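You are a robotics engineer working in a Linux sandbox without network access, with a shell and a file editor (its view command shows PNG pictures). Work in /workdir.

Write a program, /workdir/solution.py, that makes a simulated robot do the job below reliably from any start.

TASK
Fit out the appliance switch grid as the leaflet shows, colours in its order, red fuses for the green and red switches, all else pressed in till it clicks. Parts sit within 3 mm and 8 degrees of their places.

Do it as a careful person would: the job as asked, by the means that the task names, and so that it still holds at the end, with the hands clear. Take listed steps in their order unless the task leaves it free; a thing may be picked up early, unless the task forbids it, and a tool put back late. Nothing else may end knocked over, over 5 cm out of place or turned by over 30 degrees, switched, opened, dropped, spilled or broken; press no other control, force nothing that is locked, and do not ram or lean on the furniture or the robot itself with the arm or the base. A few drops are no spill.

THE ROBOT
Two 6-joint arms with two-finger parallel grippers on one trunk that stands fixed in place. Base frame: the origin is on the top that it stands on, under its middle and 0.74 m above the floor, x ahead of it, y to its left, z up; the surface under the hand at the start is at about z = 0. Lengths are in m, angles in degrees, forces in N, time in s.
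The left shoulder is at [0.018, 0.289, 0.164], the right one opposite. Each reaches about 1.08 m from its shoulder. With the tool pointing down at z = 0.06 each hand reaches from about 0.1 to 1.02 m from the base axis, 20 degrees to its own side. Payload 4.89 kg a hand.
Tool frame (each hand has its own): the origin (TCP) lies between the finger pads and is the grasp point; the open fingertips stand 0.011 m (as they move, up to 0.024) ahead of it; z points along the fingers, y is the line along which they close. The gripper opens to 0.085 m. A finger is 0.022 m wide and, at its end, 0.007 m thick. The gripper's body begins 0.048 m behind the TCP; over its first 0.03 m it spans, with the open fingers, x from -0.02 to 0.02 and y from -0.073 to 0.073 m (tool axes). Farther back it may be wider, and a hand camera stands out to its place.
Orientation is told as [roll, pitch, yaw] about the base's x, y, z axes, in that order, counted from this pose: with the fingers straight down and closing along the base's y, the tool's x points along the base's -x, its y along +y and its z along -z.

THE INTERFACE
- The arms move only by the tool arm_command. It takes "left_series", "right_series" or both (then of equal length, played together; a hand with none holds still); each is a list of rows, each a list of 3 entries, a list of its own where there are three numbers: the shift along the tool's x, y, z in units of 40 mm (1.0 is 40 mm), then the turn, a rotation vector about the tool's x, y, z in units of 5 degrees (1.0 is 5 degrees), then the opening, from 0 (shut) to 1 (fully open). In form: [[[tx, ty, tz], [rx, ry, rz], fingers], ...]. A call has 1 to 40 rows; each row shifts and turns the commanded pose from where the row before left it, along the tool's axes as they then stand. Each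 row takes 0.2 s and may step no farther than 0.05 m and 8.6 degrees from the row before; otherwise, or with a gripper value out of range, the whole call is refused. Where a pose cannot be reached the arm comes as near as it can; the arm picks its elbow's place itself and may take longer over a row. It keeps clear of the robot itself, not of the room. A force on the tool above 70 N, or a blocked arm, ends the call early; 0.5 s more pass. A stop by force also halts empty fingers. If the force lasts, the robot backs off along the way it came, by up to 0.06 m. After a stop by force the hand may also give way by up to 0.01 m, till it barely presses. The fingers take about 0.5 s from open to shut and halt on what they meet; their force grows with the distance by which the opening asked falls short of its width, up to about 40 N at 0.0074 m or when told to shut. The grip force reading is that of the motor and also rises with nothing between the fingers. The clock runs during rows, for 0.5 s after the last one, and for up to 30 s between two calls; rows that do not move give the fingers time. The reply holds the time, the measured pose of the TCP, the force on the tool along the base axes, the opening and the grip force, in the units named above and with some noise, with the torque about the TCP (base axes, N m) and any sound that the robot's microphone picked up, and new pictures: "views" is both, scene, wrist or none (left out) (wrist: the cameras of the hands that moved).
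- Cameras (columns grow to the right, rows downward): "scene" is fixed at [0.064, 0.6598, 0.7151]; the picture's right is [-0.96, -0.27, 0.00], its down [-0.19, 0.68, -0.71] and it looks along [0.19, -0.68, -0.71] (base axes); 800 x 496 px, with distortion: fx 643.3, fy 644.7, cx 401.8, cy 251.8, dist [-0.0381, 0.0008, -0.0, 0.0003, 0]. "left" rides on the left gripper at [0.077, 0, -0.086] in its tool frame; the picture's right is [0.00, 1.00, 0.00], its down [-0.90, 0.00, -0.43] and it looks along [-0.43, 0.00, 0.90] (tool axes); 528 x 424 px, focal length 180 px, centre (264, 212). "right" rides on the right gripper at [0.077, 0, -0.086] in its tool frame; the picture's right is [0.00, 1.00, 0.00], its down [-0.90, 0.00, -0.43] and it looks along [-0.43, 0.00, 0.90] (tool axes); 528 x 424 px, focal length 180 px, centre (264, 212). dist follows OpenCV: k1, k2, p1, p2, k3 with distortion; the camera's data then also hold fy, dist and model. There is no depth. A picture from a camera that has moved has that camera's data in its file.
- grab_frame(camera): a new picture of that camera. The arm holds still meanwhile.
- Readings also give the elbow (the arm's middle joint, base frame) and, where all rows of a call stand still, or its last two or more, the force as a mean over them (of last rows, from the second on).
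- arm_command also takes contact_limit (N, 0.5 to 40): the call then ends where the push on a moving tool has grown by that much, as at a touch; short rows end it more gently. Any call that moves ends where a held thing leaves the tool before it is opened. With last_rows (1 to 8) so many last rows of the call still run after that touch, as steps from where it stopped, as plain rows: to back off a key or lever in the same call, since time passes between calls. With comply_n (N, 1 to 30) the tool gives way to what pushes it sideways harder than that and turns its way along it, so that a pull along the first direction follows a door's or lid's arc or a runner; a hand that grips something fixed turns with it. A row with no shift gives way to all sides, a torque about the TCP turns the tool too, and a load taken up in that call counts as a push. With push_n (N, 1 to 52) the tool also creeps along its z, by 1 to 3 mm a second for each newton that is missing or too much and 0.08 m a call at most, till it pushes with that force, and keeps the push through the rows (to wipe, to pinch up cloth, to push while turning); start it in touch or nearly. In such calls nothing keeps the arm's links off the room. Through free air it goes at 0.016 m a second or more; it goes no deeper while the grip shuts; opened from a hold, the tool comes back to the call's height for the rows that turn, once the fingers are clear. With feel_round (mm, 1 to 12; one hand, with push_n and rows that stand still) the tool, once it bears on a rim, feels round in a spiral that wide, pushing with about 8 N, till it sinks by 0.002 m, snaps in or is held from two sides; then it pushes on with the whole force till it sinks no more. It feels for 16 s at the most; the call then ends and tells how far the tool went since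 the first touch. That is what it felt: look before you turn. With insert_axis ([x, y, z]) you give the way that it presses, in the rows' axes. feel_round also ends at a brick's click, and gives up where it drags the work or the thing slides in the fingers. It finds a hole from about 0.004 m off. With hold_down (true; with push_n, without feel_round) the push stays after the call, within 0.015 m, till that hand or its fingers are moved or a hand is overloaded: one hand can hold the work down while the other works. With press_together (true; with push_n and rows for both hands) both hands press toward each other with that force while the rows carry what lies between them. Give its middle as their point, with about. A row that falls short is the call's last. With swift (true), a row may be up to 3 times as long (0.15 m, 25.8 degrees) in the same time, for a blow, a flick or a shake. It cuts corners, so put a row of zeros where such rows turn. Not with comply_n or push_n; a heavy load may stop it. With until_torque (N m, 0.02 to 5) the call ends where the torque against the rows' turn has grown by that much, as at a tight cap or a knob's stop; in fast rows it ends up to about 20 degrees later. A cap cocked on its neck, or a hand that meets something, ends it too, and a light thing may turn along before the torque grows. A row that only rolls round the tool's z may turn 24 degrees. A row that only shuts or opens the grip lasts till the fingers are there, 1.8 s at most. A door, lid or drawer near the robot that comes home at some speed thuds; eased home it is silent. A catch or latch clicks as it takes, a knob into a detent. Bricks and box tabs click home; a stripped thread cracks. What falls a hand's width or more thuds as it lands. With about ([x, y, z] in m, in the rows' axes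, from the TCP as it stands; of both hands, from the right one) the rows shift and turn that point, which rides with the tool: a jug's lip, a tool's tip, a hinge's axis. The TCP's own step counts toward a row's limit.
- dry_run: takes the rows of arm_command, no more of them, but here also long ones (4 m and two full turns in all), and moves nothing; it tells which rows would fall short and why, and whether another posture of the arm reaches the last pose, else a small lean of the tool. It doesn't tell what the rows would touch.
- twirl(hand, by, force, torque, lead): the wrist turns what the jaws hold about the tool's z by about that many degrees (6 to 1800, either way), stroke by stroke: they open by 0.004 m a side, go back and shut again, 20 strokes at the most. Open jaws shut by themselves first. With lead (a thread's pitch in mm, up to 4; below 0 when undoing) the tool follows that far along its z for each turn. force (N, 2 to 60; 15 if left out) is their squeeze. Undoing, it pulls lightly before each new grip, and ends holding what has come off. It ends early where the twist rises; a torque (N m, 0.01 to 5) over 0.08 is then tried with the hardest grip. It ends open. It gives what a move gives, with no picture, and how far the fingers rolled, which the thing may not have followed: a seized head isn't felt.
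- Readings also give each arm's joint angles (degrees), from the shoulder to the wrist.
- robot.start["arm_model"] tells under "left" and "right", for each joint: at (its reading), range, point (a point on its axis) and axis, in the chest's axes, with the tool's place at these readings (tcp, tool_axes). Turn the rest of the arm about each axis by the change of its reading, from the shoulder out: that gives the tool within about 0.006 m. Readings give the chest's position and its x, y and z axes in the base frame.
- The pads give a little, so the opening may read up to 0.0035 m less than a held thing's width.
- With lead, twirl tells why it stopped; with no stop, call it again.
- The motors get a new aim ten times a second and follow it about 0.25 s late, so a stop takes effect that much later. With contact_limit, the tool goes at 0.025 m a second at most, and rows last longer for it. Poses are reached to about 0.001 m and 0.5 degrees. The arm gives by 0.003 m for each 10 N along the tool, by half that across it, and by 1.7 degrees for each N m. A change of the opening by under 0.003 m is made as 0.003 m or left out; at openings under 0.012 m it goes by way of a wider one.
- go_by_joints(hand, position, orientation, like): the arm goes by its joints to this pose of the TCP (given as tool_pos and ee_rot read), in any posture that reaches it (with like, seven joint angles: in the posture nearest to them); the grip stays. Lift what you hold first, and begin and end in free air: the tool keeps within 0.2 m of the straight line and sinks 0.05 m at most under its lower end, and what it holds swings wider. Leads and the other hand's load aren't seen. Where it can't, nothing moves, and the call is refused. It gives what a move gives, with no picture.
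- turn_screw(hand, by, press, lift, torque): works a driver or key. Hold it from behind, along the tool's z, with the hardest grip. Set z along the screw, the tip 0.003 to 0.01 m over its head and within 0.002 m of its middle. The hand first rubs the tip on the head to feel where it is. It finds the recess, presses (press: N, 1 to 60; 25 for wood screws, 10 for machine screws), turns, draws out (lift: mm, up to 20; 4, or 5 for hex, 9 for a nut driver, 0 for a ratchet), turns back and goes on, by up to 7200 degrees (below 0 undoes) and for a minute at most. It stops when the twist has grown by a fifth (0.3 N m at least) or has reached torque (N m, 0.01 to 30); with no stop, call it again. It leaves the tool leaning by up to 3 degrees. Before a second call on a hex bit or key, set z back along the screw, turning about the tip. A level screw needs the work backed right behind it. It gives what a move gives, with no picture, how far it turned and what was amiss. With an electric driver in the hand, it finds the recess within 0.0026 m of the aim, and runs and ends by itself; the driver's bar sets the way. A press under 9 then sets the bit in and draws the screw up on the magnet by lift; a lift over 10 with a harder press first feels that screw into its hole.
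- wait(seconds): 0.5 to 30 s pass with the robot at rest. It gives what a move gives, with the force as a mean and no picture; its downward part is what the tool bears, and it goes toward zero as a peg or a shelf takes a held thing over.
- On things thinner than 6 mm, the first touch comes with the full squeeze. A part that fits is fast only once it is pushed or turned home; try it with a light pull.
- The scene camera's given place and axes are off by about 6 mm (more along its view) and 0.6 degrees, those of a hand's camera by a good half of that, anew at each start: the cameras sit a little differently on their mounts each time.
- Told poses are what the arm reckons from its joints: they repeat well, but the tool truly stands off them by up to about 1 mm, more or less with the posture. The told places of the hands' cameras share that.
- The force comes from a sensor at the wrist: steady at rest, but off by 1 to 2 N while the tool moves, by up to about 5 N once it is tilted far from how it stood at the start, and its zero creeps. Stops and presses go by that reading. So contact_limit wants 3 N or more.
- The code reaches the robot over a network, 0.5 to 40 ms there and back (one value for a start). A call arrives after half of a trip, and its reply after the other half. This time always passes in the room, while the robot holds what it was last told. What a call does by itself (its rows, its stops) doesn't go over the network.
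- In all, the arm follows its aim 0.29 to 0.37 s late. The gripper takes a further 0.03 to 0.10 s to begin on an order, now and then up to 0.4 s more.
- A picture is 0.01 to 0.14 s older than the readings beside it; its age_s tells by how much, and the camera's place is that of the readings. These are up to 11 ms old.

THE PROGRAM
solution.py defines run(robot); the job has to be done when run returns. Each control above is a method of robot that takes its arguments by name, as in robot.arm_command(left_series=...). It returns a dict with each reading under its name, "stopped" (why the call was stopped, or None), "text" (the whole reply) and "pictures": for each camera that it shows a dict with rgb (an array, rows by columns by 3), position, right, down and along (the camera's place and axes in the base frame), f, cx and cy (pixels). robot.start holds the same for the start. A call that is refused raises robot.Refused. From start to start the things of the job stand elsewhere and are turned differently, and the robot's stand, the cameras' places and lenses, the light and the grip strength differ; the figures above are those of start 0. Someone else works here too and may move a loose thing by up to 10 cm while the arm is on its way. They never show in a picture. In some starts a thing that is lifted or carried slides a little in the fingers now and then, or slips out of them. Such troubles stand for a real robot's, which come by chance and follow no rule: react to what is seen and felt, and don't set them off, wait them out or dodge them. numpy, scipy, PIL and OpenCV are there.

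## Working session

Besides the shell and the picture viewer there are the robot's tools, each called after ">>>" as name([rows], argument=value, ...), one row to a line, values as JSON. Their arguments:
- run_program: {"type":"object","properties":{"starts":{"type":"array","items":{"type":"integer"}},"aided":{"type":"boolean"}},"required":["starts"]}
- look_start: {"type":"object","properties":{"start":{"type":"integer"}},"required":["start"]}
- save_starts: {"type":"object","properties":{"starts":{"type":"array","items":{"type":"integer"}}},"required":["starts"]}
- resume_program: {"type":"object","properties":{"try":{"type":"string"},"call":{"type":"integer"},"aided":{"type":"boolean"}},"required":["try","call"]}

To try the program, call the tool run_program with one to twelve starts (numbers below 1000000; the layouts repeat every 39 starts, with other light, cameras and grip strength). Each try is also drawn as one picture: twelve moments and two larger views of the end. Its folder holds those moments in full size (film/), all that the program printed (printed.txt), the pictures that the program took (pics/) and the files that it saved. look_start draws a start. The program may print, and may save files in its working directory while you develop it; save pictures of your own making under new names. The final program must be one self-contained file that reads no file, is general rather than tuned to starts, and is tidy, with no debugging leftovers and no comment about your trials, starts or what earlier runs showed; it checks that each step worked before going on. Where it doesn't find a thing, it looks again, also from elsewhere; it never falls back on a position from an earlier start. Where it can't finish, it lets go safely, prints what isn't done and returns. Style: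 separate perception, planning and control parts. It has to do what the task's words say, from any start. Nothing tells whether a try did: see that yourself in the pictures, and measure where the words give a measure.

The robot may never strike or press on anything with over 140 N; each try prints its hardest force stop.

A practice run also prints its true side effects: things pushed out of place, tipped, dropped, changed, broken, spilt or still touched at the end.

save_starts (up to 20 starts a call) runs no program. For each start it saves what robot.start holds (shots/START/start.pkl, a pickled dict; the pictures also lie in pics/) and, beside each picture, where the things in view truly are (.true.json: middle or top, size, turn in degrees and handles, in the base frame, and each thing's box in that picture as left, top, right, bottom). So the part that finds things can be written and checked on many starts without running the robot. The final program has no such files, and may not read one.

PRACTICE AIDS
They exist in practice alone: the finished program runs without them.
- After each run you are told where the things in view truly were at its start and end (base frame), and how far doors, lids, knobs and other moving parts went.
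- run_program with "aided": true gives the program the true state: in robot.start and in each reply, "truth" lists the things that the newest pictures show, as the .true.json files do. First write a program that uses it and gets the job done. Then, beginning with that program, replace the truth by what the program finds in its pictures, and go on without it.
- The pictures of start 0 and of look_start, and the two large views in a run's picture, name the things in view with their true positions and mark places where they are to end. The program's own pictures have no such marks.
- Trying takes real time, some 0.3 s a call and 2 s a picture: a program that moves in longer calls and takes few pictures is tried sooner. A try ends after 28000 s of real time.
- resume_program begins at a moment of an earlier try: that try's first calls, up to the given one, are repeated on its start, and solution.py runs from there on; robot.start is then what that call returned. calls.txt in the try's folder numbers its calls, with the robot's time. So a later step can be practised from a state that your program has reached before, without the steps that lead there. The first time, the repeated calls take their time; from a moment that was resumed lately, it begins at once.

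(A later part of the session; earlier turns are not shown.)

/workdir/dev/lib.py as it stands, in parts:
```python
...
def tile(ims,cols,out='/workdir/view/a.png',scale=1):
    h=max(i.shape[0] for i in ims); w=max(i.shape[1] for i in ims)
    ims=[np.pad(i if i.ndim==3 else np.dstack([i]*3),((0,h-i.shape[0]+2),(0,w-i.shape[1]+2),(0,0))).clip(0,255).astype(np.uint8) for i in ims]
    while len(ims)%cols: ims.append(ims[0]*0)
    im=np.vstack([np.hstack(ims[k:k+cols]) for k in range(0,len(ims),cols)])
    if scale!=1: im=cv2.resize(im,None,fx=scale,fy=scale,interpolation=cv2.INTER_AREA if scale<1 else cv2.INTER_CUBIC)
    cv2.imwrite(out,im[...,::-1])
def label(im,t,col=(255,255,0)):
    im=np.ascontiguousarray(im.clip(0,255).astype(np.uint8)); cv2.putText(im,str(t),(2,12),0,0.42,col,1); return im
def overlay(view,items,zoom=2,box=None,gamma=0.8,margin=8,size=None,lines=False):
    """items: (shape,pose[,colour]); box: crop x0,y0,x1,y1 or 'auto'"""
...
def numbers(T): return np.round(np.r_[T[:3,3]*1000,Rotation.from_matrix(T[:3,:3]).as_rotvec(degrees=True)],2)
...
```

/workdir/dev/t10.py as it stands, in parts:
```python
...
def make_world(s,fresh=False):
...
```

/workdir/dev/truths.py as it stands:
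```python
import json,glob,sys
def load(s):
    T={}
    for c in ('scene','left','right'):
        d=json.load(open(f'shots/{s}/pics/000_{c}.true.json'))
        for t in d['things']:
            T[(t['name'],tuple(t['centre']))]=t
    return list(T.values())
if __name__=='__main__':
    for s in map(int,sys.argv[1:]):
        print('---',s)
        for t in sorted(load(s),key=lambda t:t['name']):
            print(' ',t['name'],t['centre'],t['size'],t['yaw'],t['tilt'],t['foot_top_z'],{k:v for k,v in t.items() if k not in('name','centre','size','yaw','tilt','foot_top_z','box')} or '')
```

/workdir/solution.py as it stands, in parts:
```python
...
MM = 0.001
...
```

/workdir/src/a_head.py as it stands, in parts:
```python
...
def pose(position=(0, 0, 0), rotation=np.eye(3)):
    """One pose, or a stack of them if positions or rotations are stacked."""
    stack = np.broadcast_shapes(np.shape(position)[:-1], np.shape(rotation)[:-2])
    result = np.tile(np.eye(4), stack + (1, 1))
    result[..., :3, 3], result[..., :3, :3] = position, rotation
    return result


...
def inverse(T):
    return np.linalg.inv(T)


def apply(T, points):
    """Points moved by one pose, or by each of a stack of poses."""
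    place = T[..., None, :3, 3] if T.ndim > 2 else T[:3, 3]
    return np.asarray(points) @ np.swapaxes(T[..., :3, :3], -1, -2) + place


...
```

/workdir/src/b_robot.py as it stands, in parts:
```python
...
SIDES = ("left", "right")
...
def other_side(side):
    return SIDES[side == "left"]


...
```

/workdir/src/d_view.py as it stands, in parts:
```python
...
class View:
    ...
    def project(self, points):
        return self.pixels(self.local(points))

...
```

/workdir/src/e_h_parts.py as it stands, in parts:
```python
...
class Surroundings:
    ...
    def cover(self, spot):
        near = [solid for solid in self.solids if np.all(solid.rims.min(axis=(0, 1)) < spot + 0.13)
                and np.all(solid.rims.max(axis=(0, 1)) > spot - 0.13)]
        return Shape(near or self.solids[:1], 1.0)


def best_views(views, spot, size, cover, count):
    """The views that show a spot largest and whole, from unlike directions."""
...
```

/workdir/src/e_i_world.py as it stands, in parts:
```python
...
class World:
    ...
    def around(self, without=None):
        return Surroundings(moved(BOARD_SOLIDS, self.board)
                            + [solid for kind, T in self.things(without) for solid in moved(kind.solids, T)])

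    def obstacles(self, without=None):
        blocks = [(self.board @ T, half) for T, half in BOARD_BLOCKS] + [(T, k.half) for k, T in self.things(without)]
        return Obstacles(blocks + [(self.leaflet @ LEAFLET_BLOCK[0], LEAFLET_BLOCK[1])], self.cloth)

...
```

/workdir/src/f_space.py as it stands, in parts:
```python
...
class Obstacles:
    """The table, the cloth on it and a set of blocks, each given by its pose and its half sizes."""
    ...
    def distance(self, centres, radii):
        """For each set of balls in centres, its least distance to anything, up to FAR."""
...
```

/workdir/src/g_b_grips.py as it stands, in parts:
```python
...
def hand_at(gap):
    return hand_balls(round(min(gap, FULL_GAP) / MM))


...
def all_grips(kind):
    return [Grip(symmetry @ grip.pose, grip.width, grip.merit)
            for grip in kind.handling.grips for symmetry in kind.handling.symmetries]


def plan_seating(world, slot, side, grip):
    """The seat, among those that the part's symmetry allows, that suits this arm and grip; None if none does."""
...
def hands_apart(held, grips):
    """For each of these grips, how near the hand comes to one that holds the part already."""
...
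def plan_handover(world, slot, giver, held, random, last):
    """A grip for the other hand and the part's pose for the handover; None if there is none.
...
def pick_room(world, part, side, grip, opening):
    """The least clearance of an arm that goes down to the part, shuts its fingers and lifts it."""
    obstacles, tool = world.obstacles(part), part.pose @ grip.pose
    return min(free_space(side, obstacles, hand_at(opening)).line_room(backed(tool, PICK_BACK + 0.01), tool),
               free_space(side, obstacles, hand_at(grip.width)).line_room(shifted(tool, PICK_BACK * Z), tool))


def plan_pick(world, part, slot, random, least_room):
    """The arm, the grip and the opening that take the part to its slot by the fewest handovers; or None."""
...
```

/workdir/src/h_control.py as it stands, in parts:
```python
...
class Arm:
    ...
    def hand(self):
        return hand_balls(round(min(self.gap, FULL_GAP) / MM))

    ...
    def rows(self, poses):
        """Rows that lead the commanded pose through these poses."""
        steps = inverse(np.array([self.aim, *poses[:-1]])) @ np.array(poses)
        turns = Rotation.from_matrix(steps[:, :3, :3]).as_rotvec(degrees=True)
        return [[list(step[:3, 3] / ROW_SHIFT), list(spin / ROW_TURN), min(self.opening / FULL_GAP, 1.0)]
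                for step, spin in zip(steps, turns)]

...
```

```bash
cd /workdir && cat src/h_control.py dev/e15.py dev/t10.py dev/lib.py
```

```text
# ----------------------------------------------------------------------------
# Control: turning poses into rows, and keeping track of what the arms tell
# ----------------------------------------------------------------------------

ROWS_PER_CALL = 40
ROW_SHIFT, ROW_TURN = 0.04, 5.0


class Trouble(Exception):
    """A step did not come out as planned."""


class Arm:
    def __init__(self, rig, side):
        self.rig, self.side = rig, side
        self.opening = FULL_GAP
        self.aim = None
        self.load = None
        self.grasp = None

    def read(self, reply):
        roll, pitch, yaw = reply[self.side + "_ee_rot"]
        self.tool = pose(reply[self.side + "_tool_pos"], tool_axes(yaw, pitch, roll))
        self.joints = np.delete(reply[self.side + "_joint angles"], 2)
        self.gap = reply[self.side + "_finger_gap"]
        self.force = np.array(reply[self.side + "_ft_force"])

    def links(self):
        return np.column_stack([forward(self.side, self.joints)[1][0], LINK_RADII])

    def hand(self):
        return hand_balls(round(min(self.gap, FULL_GAP) / MM))

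    def bulk(self):
        """Balls of the hand and of what it holds, in the tool's frame."""
        if self.load is None:
            return self.hand()
        return np.vstack([placed(self.grasp, self.load.kind.balls), self.hand()])

    def rows(self, poses):
        """Rows that lead the commanded pose through these poses."""
        steps = inverse(np.array([self.aim, *poses[:-1]])) @ np.array(poses)
        turns = Rotation.from_matrix(steps[:, :3, :3]).as_rotvec(degrees=True)
        return [[list(step[:3, 3] / ROW_SHIFT), list(spin / ROW_TURN), min(self.opening / FULL_GAP, 1.0)]
                for step, spin in zip(steps, turns)]

    def play(self, poses, picture=False, rehearse=False, **options):
        """Runs through the poses, one a row. Returns the last reply; a stop ends the run."""
        for first in range(0, len(poses), ROWS_PER_CALL):
            part = poses[first:first + ROWS_PER_CALL]
            series = {self.side + "_series": self.rows(part)}
            if rehearse and "fall short" in self.rig.robot.dry_run(**series)["text"]:
                raise Trouble("the arm cannot follow the way")
            if picture and first + ROWS_PER_CALL >= len(poses):
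                options["views"] = "wrist"
            reply = self.rig.robot.arm_command(**series, **options)
            self.rig.read(reply)
            distance, angle = difference(part[-1], self.tool)
            on_aim = distance < 1.2 * MM and angle < 0.7 and not reply["stopped"] and "push_n" not in options
            self.aim = blend(part[-1], self.tool, 3)[0] if on_aim else self.tool
            if reply["stopped"]:
                break
        return reply

    def follow(self, postures, picture=False):
        """Moves the joints straight from one posture to the next."""
        poses, start = [], self.joints
        for goal in postures:
            share = np.linspace(0, 1, 60)
            tools = forward(self.side, start + share[:, None] * (goal - start))[0]
            effort = np.cumsum([0] + [max(d / 0.04, a / 7.5) + 1e-6 for d, a in map(difference, tools, tools[1:])])
            eased = np.linspace(-0.5, effort[-1] + 0.5, math.ceil(effort[-1]) + 2)[1:]
            poses += list(forward(self.side, start + np.interp(eased, effort, share)[:, None] * (goal - start))[0])
            poses.append(poses[-1])
            start = goal
        self._expect(self.play(poses + poses[-1:], picture, rehearse=True), poses[-1])

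    def line(self, goal, step=0.02, picture=False, **options):
        """Moves the tool straight to a pose and lets it settle there."""
        distance, angle = difference(self.aim, goal)
        poses = list(blend(self.aim, goal, max(1, math.ceil(distance / step), math.ceil(angle / 6))))
        return self.play(poses + [goal] * (1 + picture), picture, **options)

    def move(self, goal, step=0.02, picture=False, **options):
        self._expect(self.line(goal, step, picture, **options), goal)

    def hold_still(self, count=3, **options):
        return self.play([self.aim] * count, **options)

    def set_gap(self, gap):
        self.opening = gap
        return self.hold_still(1)

    def _expect(self, reply, goal):
        distance, angle = difference(self.tool, goal)
        if reply["stopped"] or distance > 4 * MM or angle > 2.5:
            raise Trouble(reply["stopped"] or "the arm fell short")


class Rig:
    """Both arms and their cameras."""

    def __init__(self, robot):
        self.robot = robot
        self.arms = {side: Arm(self, side) for side in SIDES}
        self.lenses = {side: Lens() for side in SIDES}
        self.random = np.random.default_rng(0)
        self.view = None
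        self.read(robot.start)
        for arm in self.arms.values():
            arm.aim = arm.tool

    def read(self, reply):
        for arm in self.arms.values():
            arm.read(reply)
        for side in set(SIDES) & set(reply["pictures"]):
            own, other = self.arms[side], self.arms[other_side(side)]
            robot = [MAST, own.links()[:-3], other.links(), placed(other.tool, other.hand())]
            self.view = View(reply["pictures"][side], side, self.lenses[side], own.hand()[:-2], np.vstack(robot))

    def snapshot(self, side):
        self.read(self.robot.grab_frame(camera=side))
        return self.view

    def travel(self, side, joints, obstacles, picture=False, park=True):
        """Takes one arm to a posture by a free route, with the other arm parked first."""
        arm, other = self.arms[side], self.arms[other_side(side)]
        if park and np.abs(other.joints - PARKED).max() > 3:
            self.travel(other.side, PARKED, obstacles, park=False)
        route = Space(side, arm.bulk(), obstacles, other.joints, other.bulk()).route(arm.joints, joints, self.random)
        if route is None:
            raise Trouble("there is no free way")
        arm.follow(route, picture)
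        return self.view

    def tour(self, stations, obstacles):
        """Takes a picture at each of these sides and postures, in a short order."""
        views, stations = [], list(stations)
        while stations:
            side, joints = stations.pop(np.argmin([self.effort(*station) for station in stations]))
            views.append(self.travel(side, joints, obstacles, picture=True))
        return views

    def effort(self, side, joints):
        """A measure of how far the arms have to go till one of them has this posture."""
        changes = np.array([joints - self.arms[side].joints, PARKED - self.arms[other_side(side)].joints])
        return np.linalg.norm(changes * JOINT_WEIGHTS, axis=1) @ (1, 3)
import pickle,time
def run(robot):
    rig=Rig(robot); LOG=[]
    old=rig.read
    def read(reply):
        old(reply)
        for side in set(SIDES)&set(reply['pictures']): LOG.append(dict(picture=reply['pictures'][side],side=side,joints={k:a.joints for k,a in rig.arms.items()},gaps={k:a.gap for k,a in rig.arms.items()}))
    rig.read=read
    try:
        for a in rig.arms.values(): a.move(shifted(a.aim,Z*(0.38-a.aim[2,3])))
        V=rig.tour(overview_stations(np.zeros(3)),Obstacles([(pose((0.6,0,0.135)),(0.33,0.9,0.135))]))
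        B,q=find_board(V); L,ql=find_leaflet(V,B); balance_white(V,L); C=find_cloth(V)
        ob=Obstacles([(B@pose((0.06,0,0.035)),(0.25,0.4,0.04)),(L@CARD@pose((0.15,0,-0.05)),(0.155,0.215,0.055))],C)
        sp={s:free_space(s,ob,hand_balls(85)) for s in SIDES}
        st=[x for s in SIDES for x in calibration_stations(sp[s],B)]; n=len(st)
        class K:
            def __init__(k,x): k.tool=forward(*x)[0][0]
        t=time.time(); more=survey_stations(sp,B[:2,3]+(-0.17,-0.36),(L[0,3]+0.01,B[1,3]+0.36),4,[K(x) for x in st]); t=time.time()-t
        pickle.dump([forward(*x)[0][0] for x in st],open('calib.pkl','wb'))
        rig.tour(st+more,ob)
        print(n,len(more),round(t,1))
    finally:
        pickle.dump(LOG,open('views.pkl','wb'))
from lib import *
def make_world(s,fresh=False):
    V,B,L=survey_data(s); f=f'/workdir/dev/world{s}.pkl'
    W=World(B,L,None); order=read_order(V,L); W.expect([x for st in leaflet_steps(order) for x in st])
    if fresh or not os.path.exists(f):
        W.cloth=find_cloth(V); W.update(V[10:],*W.region(),False)
        pickle.dump((W.cloth,[(p.kind.name,p.pose) for p in W.loose]),open(f,'wb'))
    else:
        W.cloth,P=pickle.load(open(f,'rb')); K={p.kind.name:p.kind for p in W.lost}
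        for n,T in P: W._take_in(K[n],T)
    return W,V,order
if __name__=='__main__':
  for s in [int(a) for a in sys.argv[1:] if a.isdigit()]:
    t=time.time(); W,V,order=make_world(s,True); T=truths.load(s%39); txt=''
    for p in W.loose:
        U,k=p.pose,p.kind; e=min(T,key=lambda t:np.linalg.norm(t['centre']-U[:3,3])); d=np.linalg.norm(e['centre']-U[:3,3])*1000; tilt=np.degrees(np.arccos(U[2,2]))
        same=e['name'].split()[-1]==k.name.split()[-1] and e['name'].split()[0]==k.name.split()[0]
        dt=abs(tilt-e.get('tilt',0)); dt=min(dt,180-dt) if 'fuse'==k.name[-4:] or k is PLATE else dt
        if d<25 and not(d<2.5 and same and dt<4): txt+=f' {k.name}(!{d:.0f},{tilt:.0f}/{e.get("tilt")})'
    print(s,order,f'{time.time()-t:.0f}s','lost',[p.kind.name for p in W.lost],txt,flush=True)
import glob,pickle,sys,time,os,json
os.environ.setdefault('OMP_NUM_THREADS','1'); os.environ.setdefault('OPENBLAS_NUM_THREADS','1')
sys.path.insert(0,'/workdir/dev')
for f in sorted(glob.glob('/workdir/src/*.py')): exec(compile(open(f).read(),f,'exec'))
cv2.setNumThreads(1)
np.set_printoptions(suppress=True,linewidth=200,precision=4)
import truths
def robot_balls(side,joints,gaps):
    out=[MAST]
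    for s in SIDES:
        T,l=forward(s,joints[s]); out.append(np.c_[l[0],LINK_RADII][:-3 if s==side else None])
        if s!=side: out.append(placed(T[0],hand_balls(round(gaps[s]*1000))))
    return np.vstack(out)
def load_views(run):
    L=pickle.load(open(glob.glob(f'/workdir/runs/{run}/views.pkl')[0],'rb')); lens={s:Lens() for s in SIDES}
    V=[]
    for d in L:
        v=View(d['picture'],d['side'],lens[d['side']],hand_balls(round(d['gaps'][d['side']]*1000))[:-2],robot_balls(d['side'],d['joints'],d['gaps'])); v.log=d; V.append(v)
    return V
def png_views(pattern,mounts=None,gap=85):
    lens={s:Lens() for s in SIDES}; V=[]
    for s,m in (mounts or {}).items(): lens[s].mount=pose(np.array(m[:3])*MM,Rotation.from_rotvec(m[3:],degrees=True).as_matrix())
    for f in sorted(glob.glob(pattern)):
        side=f[:-4].split('_')[-1]
        if side=='scene': continue
        d=json.load(open(f[:-3]+'json')); d['rgb']=cv2.imread(f)[...,::-1].copy()
        v=View(d,side,lens[side],hand_balls(gap)[:-2],MAST); v.name=f.split('/')[-1][:-4]; V.append(v)
    return V
def tile(ims,cols,out='/workdir/view/a.png',scale=1):
    h=max(i.shape[0] for i in ims); w=max(i.shape[1] for i in ims)
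    ims=[np.pad(i if i.ndim==3 else np.dstack([i]*3),((0,h-i.shape[0]+2),(0,w-i.shape[1]+2),(0,0))).clip(0,255).astype(np.uint8) for i in ims]
    while len(ims)%cols: ims.append(ims[0]*0)
    im=np.vstack([np.hstack(ims[k:k+cols]) for k in range(0,len(ims),cols)])
    if scale!=1: im=cv2.resize(im,None,fx=scale,fy=scale,interpolation=cv2.INTER_AREA if scale<1 else cv2.INTER_CUBIC)
    cv2.imwrite(out,im[...,::-1])
def label(im,t,col=(255,255,0)):
    im=np.ascontiguousarray(im.clip(0,255).astype(np.uint8)); cv2.putText(im,str(t),(2,12),0,0.42,col,1); return im
def overlay(view,items,zoom=2,box=None,gamma=0.8,margin=8,size=None,lines=False):
    """items: (shape,pose[,colour]); box: crop x0,y0,x1,y1 or 'auto'"""
    P=[]
    for it in items:
        o=Outline(it[0],view,it[1][None]); p,s,_=o.placed(it[1][None]); ok=view.local(p)[:,2]>0.005
        P.append((view.project(p[ok]),view.project(p[ok]-s[ok]/2),view.project(p[ok]+s[ok]/2),it[2] if len(it)>2 else (0,255,0)))
    if box=='auto':
        q=P[0][0]; q=q[(q[:,0]>0)&(q[:,0]<528)&(q[:,1]>0)&(q[:,1]<424)]
        if not len(q): return np.zeros((10,10,3))
        box=(max(0,int(q[:,0].min())-margin),max(0,int(q[:,1].min())-margin),min(528,int(q[:,0].max())+margin),min(424,int(q[:,1].max())+margin))
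    x0,y0,x1,y1=box or (0,0,528,260)
    if size: zoom=max(1,int(size/max(x1-x0,y1-y0))) if size>=2*max(x1-x0,y1-y0) else size/max(x1-x0,y1-y0)
    im=np.uint8(255*(np.clip(view.rgb*view.lens.gains,0,255)[y0:y1,x0:x1]/255.)**gamma); im=cv2.resize(im,None,fx=zoom,fy=zoom,interpolation=cv2.INTER_CUBIC)
    f=lambda q:tuple(int(v) for v in np.clip(np.round(((q-(x0,y0)+0.5)*zoom-0.5)*16),-1e6,1e6))
    for p,a,b,c in P:
        for q,qa,qb in zip(p,a,b):
            if lines: cv2.line(im,f(qa),f(qb),c,1,cv2.LINE_AA,4)
            else: cv2.circle(im,f(q),10,c,-1,cv2.LINE_AA,4)
    return im
def numbers(T): return np.round(np.r_[T[:3,3]*1000,Rotation.from_matrix(T[:3,:3]).as_rotvec(degrees=True)],2)
def box_truth(s):
    T=truths.load(s%39)
    pl=[t['centre'] for t in T if t['name']=='cover plate']; f=[t['centre'] for t in T if t['name'].endswith(' fuse')]
    if len(pl)==2: return np.array([pl[0][0]-0.12,(pl[0][1]+pl[1][1])/2])
    c=pl[0] if pl else None
    if c: return np.array([c[0]-0.12,c[1]-0.2 if c[1]>0.1 else c[1]+0.2])
    return np.array([f[0][0]+0.05,max(c[1] for c in f)+0.125])
M14={'left':[1.44,3.22,0.53,-0.18,-0.25,0.01],'right':[0.33,-0.45,-1.02,-0.25,0.21,0.12]}
def survey_data(s,run='015'):
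    """calibrated views of a survey run, cached"""
    name=f'{run}_start{s}' if os.path.exists(f'/workdir/runs/{run}_start{s}') else glob.glob(f'/workdir/runs/*_start{s}')[-1].split('/')[-1]
    V=load_views(name); f=f'/workdir/runs/{name}/cache.pkl'
    if not os.path.exists(f):
        B,q=find_board(V[:10]); L,ql=find_leaflet(V[:10],B); balance_white(V[:10],L)
        sh=Shape(box_solids()+board_solids()[:2],5*MM)
        VB=[v for v in V if v.sees(apply(B,np.array([(x,y,.05) for x in(-.05,.05) for y in(-.05,.05)]))).sum()>=3 and np.linalg.norm(v.eye-B[:3,3])<0.45]
        B=calibrate(sh,VB,B); L=levelled(refine(Shape(leaflet_solids(),8*MM),V,L[None],firmness(LEVEL/30*(30,30,1,1,1,30)))[0])
        pickle.dump((B,L,{v.side:(v.lens.mount,v.lens.gains) for v in V}),open(f,'wb'))
    B,L,M=pickle.load(open(f,'rb'))
    for v in V: v.lens.mount,v.lens.gains=M[v.side]; v.layers.clear()
    return V,B,L
SETS=[78,79,92,93,94,98,99,103,104,115]
```

```bash
cd /workdir && cat > dev/t20.py <<'E'
from t10 import *
def sim(s,verbose=False):
    W,V,order=make_world(s); rnd=np.random.default_rng(0); out=[]; T0=time.time()
    for slot in W.slots:
        parts=[p for p in W.loose if p.kind is slot.kind]
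        if not parts: out.append('-'); slot.done=True; continue
        part=parts[0]; t=time.time()
        r=plan_pick(W,part,slot,rnd,0.5*MM)
        if r is None: out.append('NOPICK:'+slot.kind.name); W.loose.remove(part); slot.done=True; continue
        side,grip,opening=r; room=pick_room(W,part,side,grip,opening); W.loose.remove(part); n=0; txt=f'{side[0]}{room*1000:.0f}'
        while plan_seating(W,slot,side,grip) is None and n<4:
            h=plan_handover(W,slot,side,grip,rnd,True) or plan_handover(W,slot,side,grip,rnd,False)
            if h is None: txt+='X'; break
            txt+=f'>{hands_apart(grip,[h[0]])[0]*1000:.0f}'; grip=h[0]; side=other_side(side); n+=1
        out.append(f'{slot.kind.name.split()[-1][:3]}:{txt}({time.time()-t:.0f}s)'); slot.done=True
    print(s,' '.join(out),f'{time.time()-T0:.0f}s',flush=True)
if __name__=='__main__':
    for s in sys.argv[1:]: sim(int(s))
E
cd dev && (timeout 550 python t20.py 78 92 94 103 & timeout 550 python t20.py 79 93 98 104 115; wait)
```

```text
79 NOPICK:blue switch swi:r5>7(0s) NOPICK:yellow switch swi:r7>7(0s) hol:r5>7(0s) hol:r28(0s) - - pla:r11(0s) pla:l10(0s) fus:l7(0s) fus:l7(0s) fus:l7(0s) fus:l7(0s) cap:r5(0s) NOPICK:fuse cap cap:r8(0s) cap:r4(0s) NOPICK:name strip 3s
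78 swi:r5>7(0s) swi:l2>7(0s) swi:r17(0s) swi:r6>7(0s) hol:r6>7(0s) hol:l5>7(0s) hol:r5>7(0s) hol:r4>7(0s) pla:r11(0s) pla:l10(0s) fus:l6(0s) fus:l7(0s) fus:l7(0s) fus:l7(0s) cap:r4(0s) cap:r8(0s) cap:r8(0s) cap:r6(0s) NOPICK:name strip 4s
93 swi:r1>7(0s) swi:l7>8(0s) swi:r5>7(0s) swi:r6>7(0s) hol:l1>8(0s) hol:r5>7(0s) hol:l5>7(0s) hol:r5>7(0s) pla:r10(0s) pla:l10(0s) fus:l7(0s) fus:l7(0s) fus:l6(0s) fus:l7(0s) cap:r4>3(1s) cap:l7(0s) cap:r8(0s) cap:r8(0s) str:l16(0s) 5s
92 swi:r11(0s) swi:r2>7(0s) swi:r28(0s) swi:r9(0s) hol:l1>7(0s) hol:l5>7(0s) hol:l5>7(0s) hol:l5>7(0s) pla:r10(0s) pla:l10(0s) fus:l7(0s) fus:l7(0s) fus:l7(0s) fus:l7(0s) cap:l4(0s) cap:l7(0s) cap:l7(0s) cap:r7(0s) str:l16(0s) 4s
98 NOPICK:blue switch swi:r3>7(0s) swi:r6>7(0s) swi:r6>7(0s) hol:r8>7(0s) hol:r5>7(0s) NOPICK:fuse holder hol:l4>7(0s) pla:r11(0s) pla:l10(0s) fus:l6(0s) fus:l7(0s) fus:l6(0s) fus:l7(0s) NOPICK:fuse cap cap:l8(0s) cap:l7(0s) cap:l2(0s) str:r16(0s) 3s
94 swi:l5>7(0s) swi:r18(0s) swi:r5>7(0s) swi:r28(0s) hol:r22(0s) hol:r5>7(0s) hol:r28(0s) hol:r5>7(0s) pla:r10(0s) pla:l10(0s) fus:l7(0s) fus:l6(0s) fus:l7(0s) fus:l6(0s) cap:l11X(12s) NOPICK:fuse cap cap:l2(0s) cap:r6(0s) str:r16(0s) 16s
104 NOPICK:blue switch swi:r1>7(0s) swi:r28(0s) swi:r5>7(0s) hol:l28(0s) hol:r5>7(0s) hol:r5>7(0s) hol:l6>7(0s) pla:r11(0s) pla:l10(0s) fus:l7(0s) fus:l6(0s) fus:l7(0s) fus:l6(0s) cap:l10X(13s) cap:r8(0s) cap:l7(0s) NOPICK:fuse cap str:l3>7(0s) 17s
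103 swi:r1>7(0s) swi:r5>7(0s) swi:r5>7(0s) swi:l5>7(0s) hol:r5>7(0s) hol:r5>7(0s) NOPICK:fuse holder hol:r5>7(0s) pla:l11(0s) pla:l10(0s) fus:l7(0s) fus:l7(0s) fus:l6(0s) fus:l7(0s) cap:l2>3(1s) cap:r7(0s) NOPICK:fuse cap cap:l4(0s) str:r16(0s) 5s
115 swi:r22(0s) swi:l4>7(0s) swi:r28(0s) swi:l5>7(0s) hol:r28(0s) hol:l5>7(0s) hol:r5>7(0s) hol:l4>7(0s) pla:r11(0s) pla:l10(0s) fus:l7(0s) fus:l7(0s) fus:l7(0s) fus:l7(0s) cap:r10X(13s) cap:r7(0s) cap:r8(0s) cap:l6(0s) str:r4>7(0s) 17s
```

```bash
cd /workdir/dev && cat > t21.py <<'E'
from t10 import *
def why(s):
    W,V,order=make_world(s); rnd=np.random.default_rng(0)
    for slot in W.slots:
        parts=[p for p in W.loose if p.kind is slot.kind]
        if not parts: slot.done=True; continue
        part=parts[0]
        r=plan_pick(W,part,slot,rnd,0.5*MM)
        if r is None:
            ob=W.obstacles(part); rows=[]
            for grip in all_grips(part.kind):
                tool=part.pose@grip.pose
                if tool[2,2]>-0.6: continue
                op=grip.width+7*MM; hand=np.vstack([hand_at(op),hand_at(grip.width)]); c=apply(tool,hand[:,:3])
                room=ob.distance(c,hand[:,3]); cl=Obstacles([],W.cloth).distance(c,hand[:,3]); tb=Obstacles([]).distance(c,hand[:,3])
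                rows.append((room*1000,cl*1000,tb*1000,[round(pick_room(W,part,sd,grip,op)*1000,1) for sd in SIDES],round(tool[2,2],2),grip.from_top))
            rows.sort(key=lambda r:-r[0])
            print(s,part.kind.name,'pos',np.round(part.pose[:3,3]*1000),'rel',np.round(apply(inverse(W.board),part.pose[:3,3])*1000),'tilt',round(np.degrees(np.arccos(part.pose[2,2]))),len(rows))
            for r in rows[:2]: print('    ',np.round(r[:3],1),r[3:])
        W.loose.remove(part); slot.done=True
for s in sys.argv[1:]: why(int(s))
E
timeout 550 python t21.py 78 79 94 98 103 104
```

```text
78 name strip pos [478.  13.   8.] rel [187.  54.   8.] tilt 91 8
     [-6.2  2.7  2.7] ([np.float64(-6.2), np.float64(-6.2)], np.float64(-1.0), np.False_)
     [-6.2  2.7  2.7] ([np.float64(-6.2), np.float64(-6.2)], np.float64(-1.0), np.False_)
79 blue switch pos [175. 105.  14.] rel [-115.   94.   13.] tilt 86 16
     [-2.1  9.3  9.3] ([np.float64(-2.1), np.float64(-2.1)], np.float64(-1.0), np.False_)
     [-2.1  9.3  9.3] ([np.float64(-2.1), np.float64(-2.1)], np.float64(-1.0), np.False_)
79 yellow switch pos [235. 313.  20.] rel [-55. 303.  20.] tilt 68 12
     [6.3 6.3 6.3] ([np.float64(-1000.0), -1000.0], np.float64(-0.91), np.False_)
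     [6.3 6.3 6.3] ([np.float64(-1000.0), -1000.0], np.float64(-0.91), np.False_)
79 fuse cap pos [ 190. -114.    9.] rel [-101. -124.    9.] tilt 2 96
     [-0.7 10.2 10.2] ([np.float64(-0.7), np.float64(-0.7)], np.float64(-1.0), np.True_)
     [-0.7 10.2 10.2] ([np.float64(-0.7), np.float64(-0.7)], np.float64(-1.0), np.True_)
79 name strip pos [477. 142.   7.] rel [187. 132.   7.] tilt 90 8
     [-5.3  3.1  3.1] ([np.float64(-5.3), np.float64(-5.3)], np.float64(-1.0), np.False_)
     [-5.3  3.1  3.1] ([np.float64(-5.3), np.float64(-5.3)], np.float64(-1.0), np.False_)
94 fuse cap pos [ 480. -102.    9.] rel [190. -63.  10.] tilt 87 28
     [-3.5  3.2  3.2] ([np.float64(-3.5), np.float64(-3.5)], np.float64(-1.0), np.False_)
     [-3.5  3.2  3.2] ([np.float64(-3.5), np.float64(-3.5)], np.float64(-1.0), np.False_)
98 blue switch pos [478.  26.  20.] rel [189.  66.  20.] tilt 83 12
     [-11.    6.2   6.2] ([np.float64(-11.0), np.float64(-11.0)], np.float64(-0.93), np.False_)
     [-11.    6.2   6.2] ([np.float64(-11.0), np.float64(-11.0)], np.float64(-0.93), np.False_)
98 fuse holder pos [170. -68.  13.] rel [-120.  -28.   13.] tilt 86 16
     [-1.6  8.4  8.4] ([np.float64(-1.6), np.float64(-1.6)], np.float64(-1.0), np.False_)
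     [-1.6  8.4  8.4] ([np.float64(-1.6), np.float64(-1.6)], np.float64(-1.0), np.False_)
98 fuse cap pos [ 182. -295.    9.] rel [-108. -254.    9.] tilt 94 28
     [-5.   3.8  3.8] ([np.float64(-38.3), np.float64(-1000.0)], np.float64(-0.99), np.False_)
     [-5.   3.8  3.8] ([np.float64(-5.0), np.float64(-1000.0)], np.float64(-0.99), np.False_)
103 fuse holder pos [279. 364.  20.] rel [ 40. 304.  20.] tilt 96 16
     [8.4 8.4 8.4] ([-1000.0, np.float64(-78.2)], np.float64(-0.92), np.False_)
     [6.1 6.1 6.1] ([-1000.0, np.float64(-133.3)], np.float64(-0.86), np.False_)
103 fuse cap pos [421. 105.   9.] rel [181.  45.   9.] tilt 1 96
     [-0.8 10.5 10.5] ([np.float64(-0.8), np.float64(-0.8)], np.float64(-1.0), np.True_)
     [-0.8 10.5 10.5] ([np.float64(-0.8), np.float64(-0.8)], np.float64(-1.0), np.True_)
104 blue switch pos [174. 193.  13.] rel [-116.  184.   13.] tilt 87 16
     [-1.9  4.9  4.9] ([np.float64(-1.9), np.float64(-1.9)], np.float64(-1.0), np.False_)
     [-1.9  4.9  4.9] ([np.float64(-1.9), np.float64(-1.9)], np.float64(-1.0), np.False_)
104 fuse cap pos [228. 104.  22.] rel [-62.  94.  22.] tilt 6 96
     [ 0.2 22.2 22.2] ([np.float64(0.2), np.float64(0.2)], np.float64(-0.99), np.True_)
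     [ 0.2 22.2 22.2] ([np.float64(0.2), np.float64(0.2)], np.float64(-0.99), np.True_)
```

```bash
cd /workdir/dev && cat > t22.py <<'E'
from t10 import *
ims=[]
for s,rel in [(78,(187,54,8)),(98,(189,66,20)),(98,(-108,-254,9)),(104,(-116,184,13)),(79,(-55,303,20)),(103,(40,304,20))]:
    W,V,order=make_world(s); spot=apply(W.board,np.array(rel)*MM); part=min(W.loose,key=lambda p:np.linalg.norm(p.pose[:3,3]-spot))
    v=best_views(V,spot,0.03,W.around(part).cover(spot),1)[0]; c=v.project(spot).astype(int)
    box=(max(c[0]-80,0),max(c[1]-60,0),min(c[0]+80,528),c[1]+60)
    ims.append(label(overlay(v,[(part.kind.shape,part.pose)],zoom=2,box=box),s))
    print(s,'leaflet rel',numbers(inverse(W.board)@W.leaflet),'board',numbers(W.board))
tile(ims,3)
E
python t22.py
```

```text
78 leaflet rel [245.85  -7.58   0.32  -0.03  -0.08  -4.52] board [290.46 -40.33   0.02   0.03   0.08   0.02]
98 leaflet rel [238.92  47.45   0.71  -0.07  -0.19  -3.7 ] board [289.61 -40.19   0.     0.08   0.19   0.06]
98 leaflet rel [238.92  47.45   0.71  -0.07  -0.19  -3.7 ] board [289.61 -40.19   0.     0.08   0.19   0.06]
104 leaflet rel [273.87  -1.87   0.12  -0.07  -0.03  -1.04] board [290.03   9.68   0.03   0.07   0.03   0.08]
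79 leaflet rel [231.08   9.19   0.23  -0.11  -0.08  -3.35] board [290.51  10.42   0.05   0.11   0.07   0.06]
103 leaflet rel [244.4   -3.49   0.08  -0.11  -0.01  -7.02] board [239.98  60.05  -0.06   0.11   0.     0.06]
```

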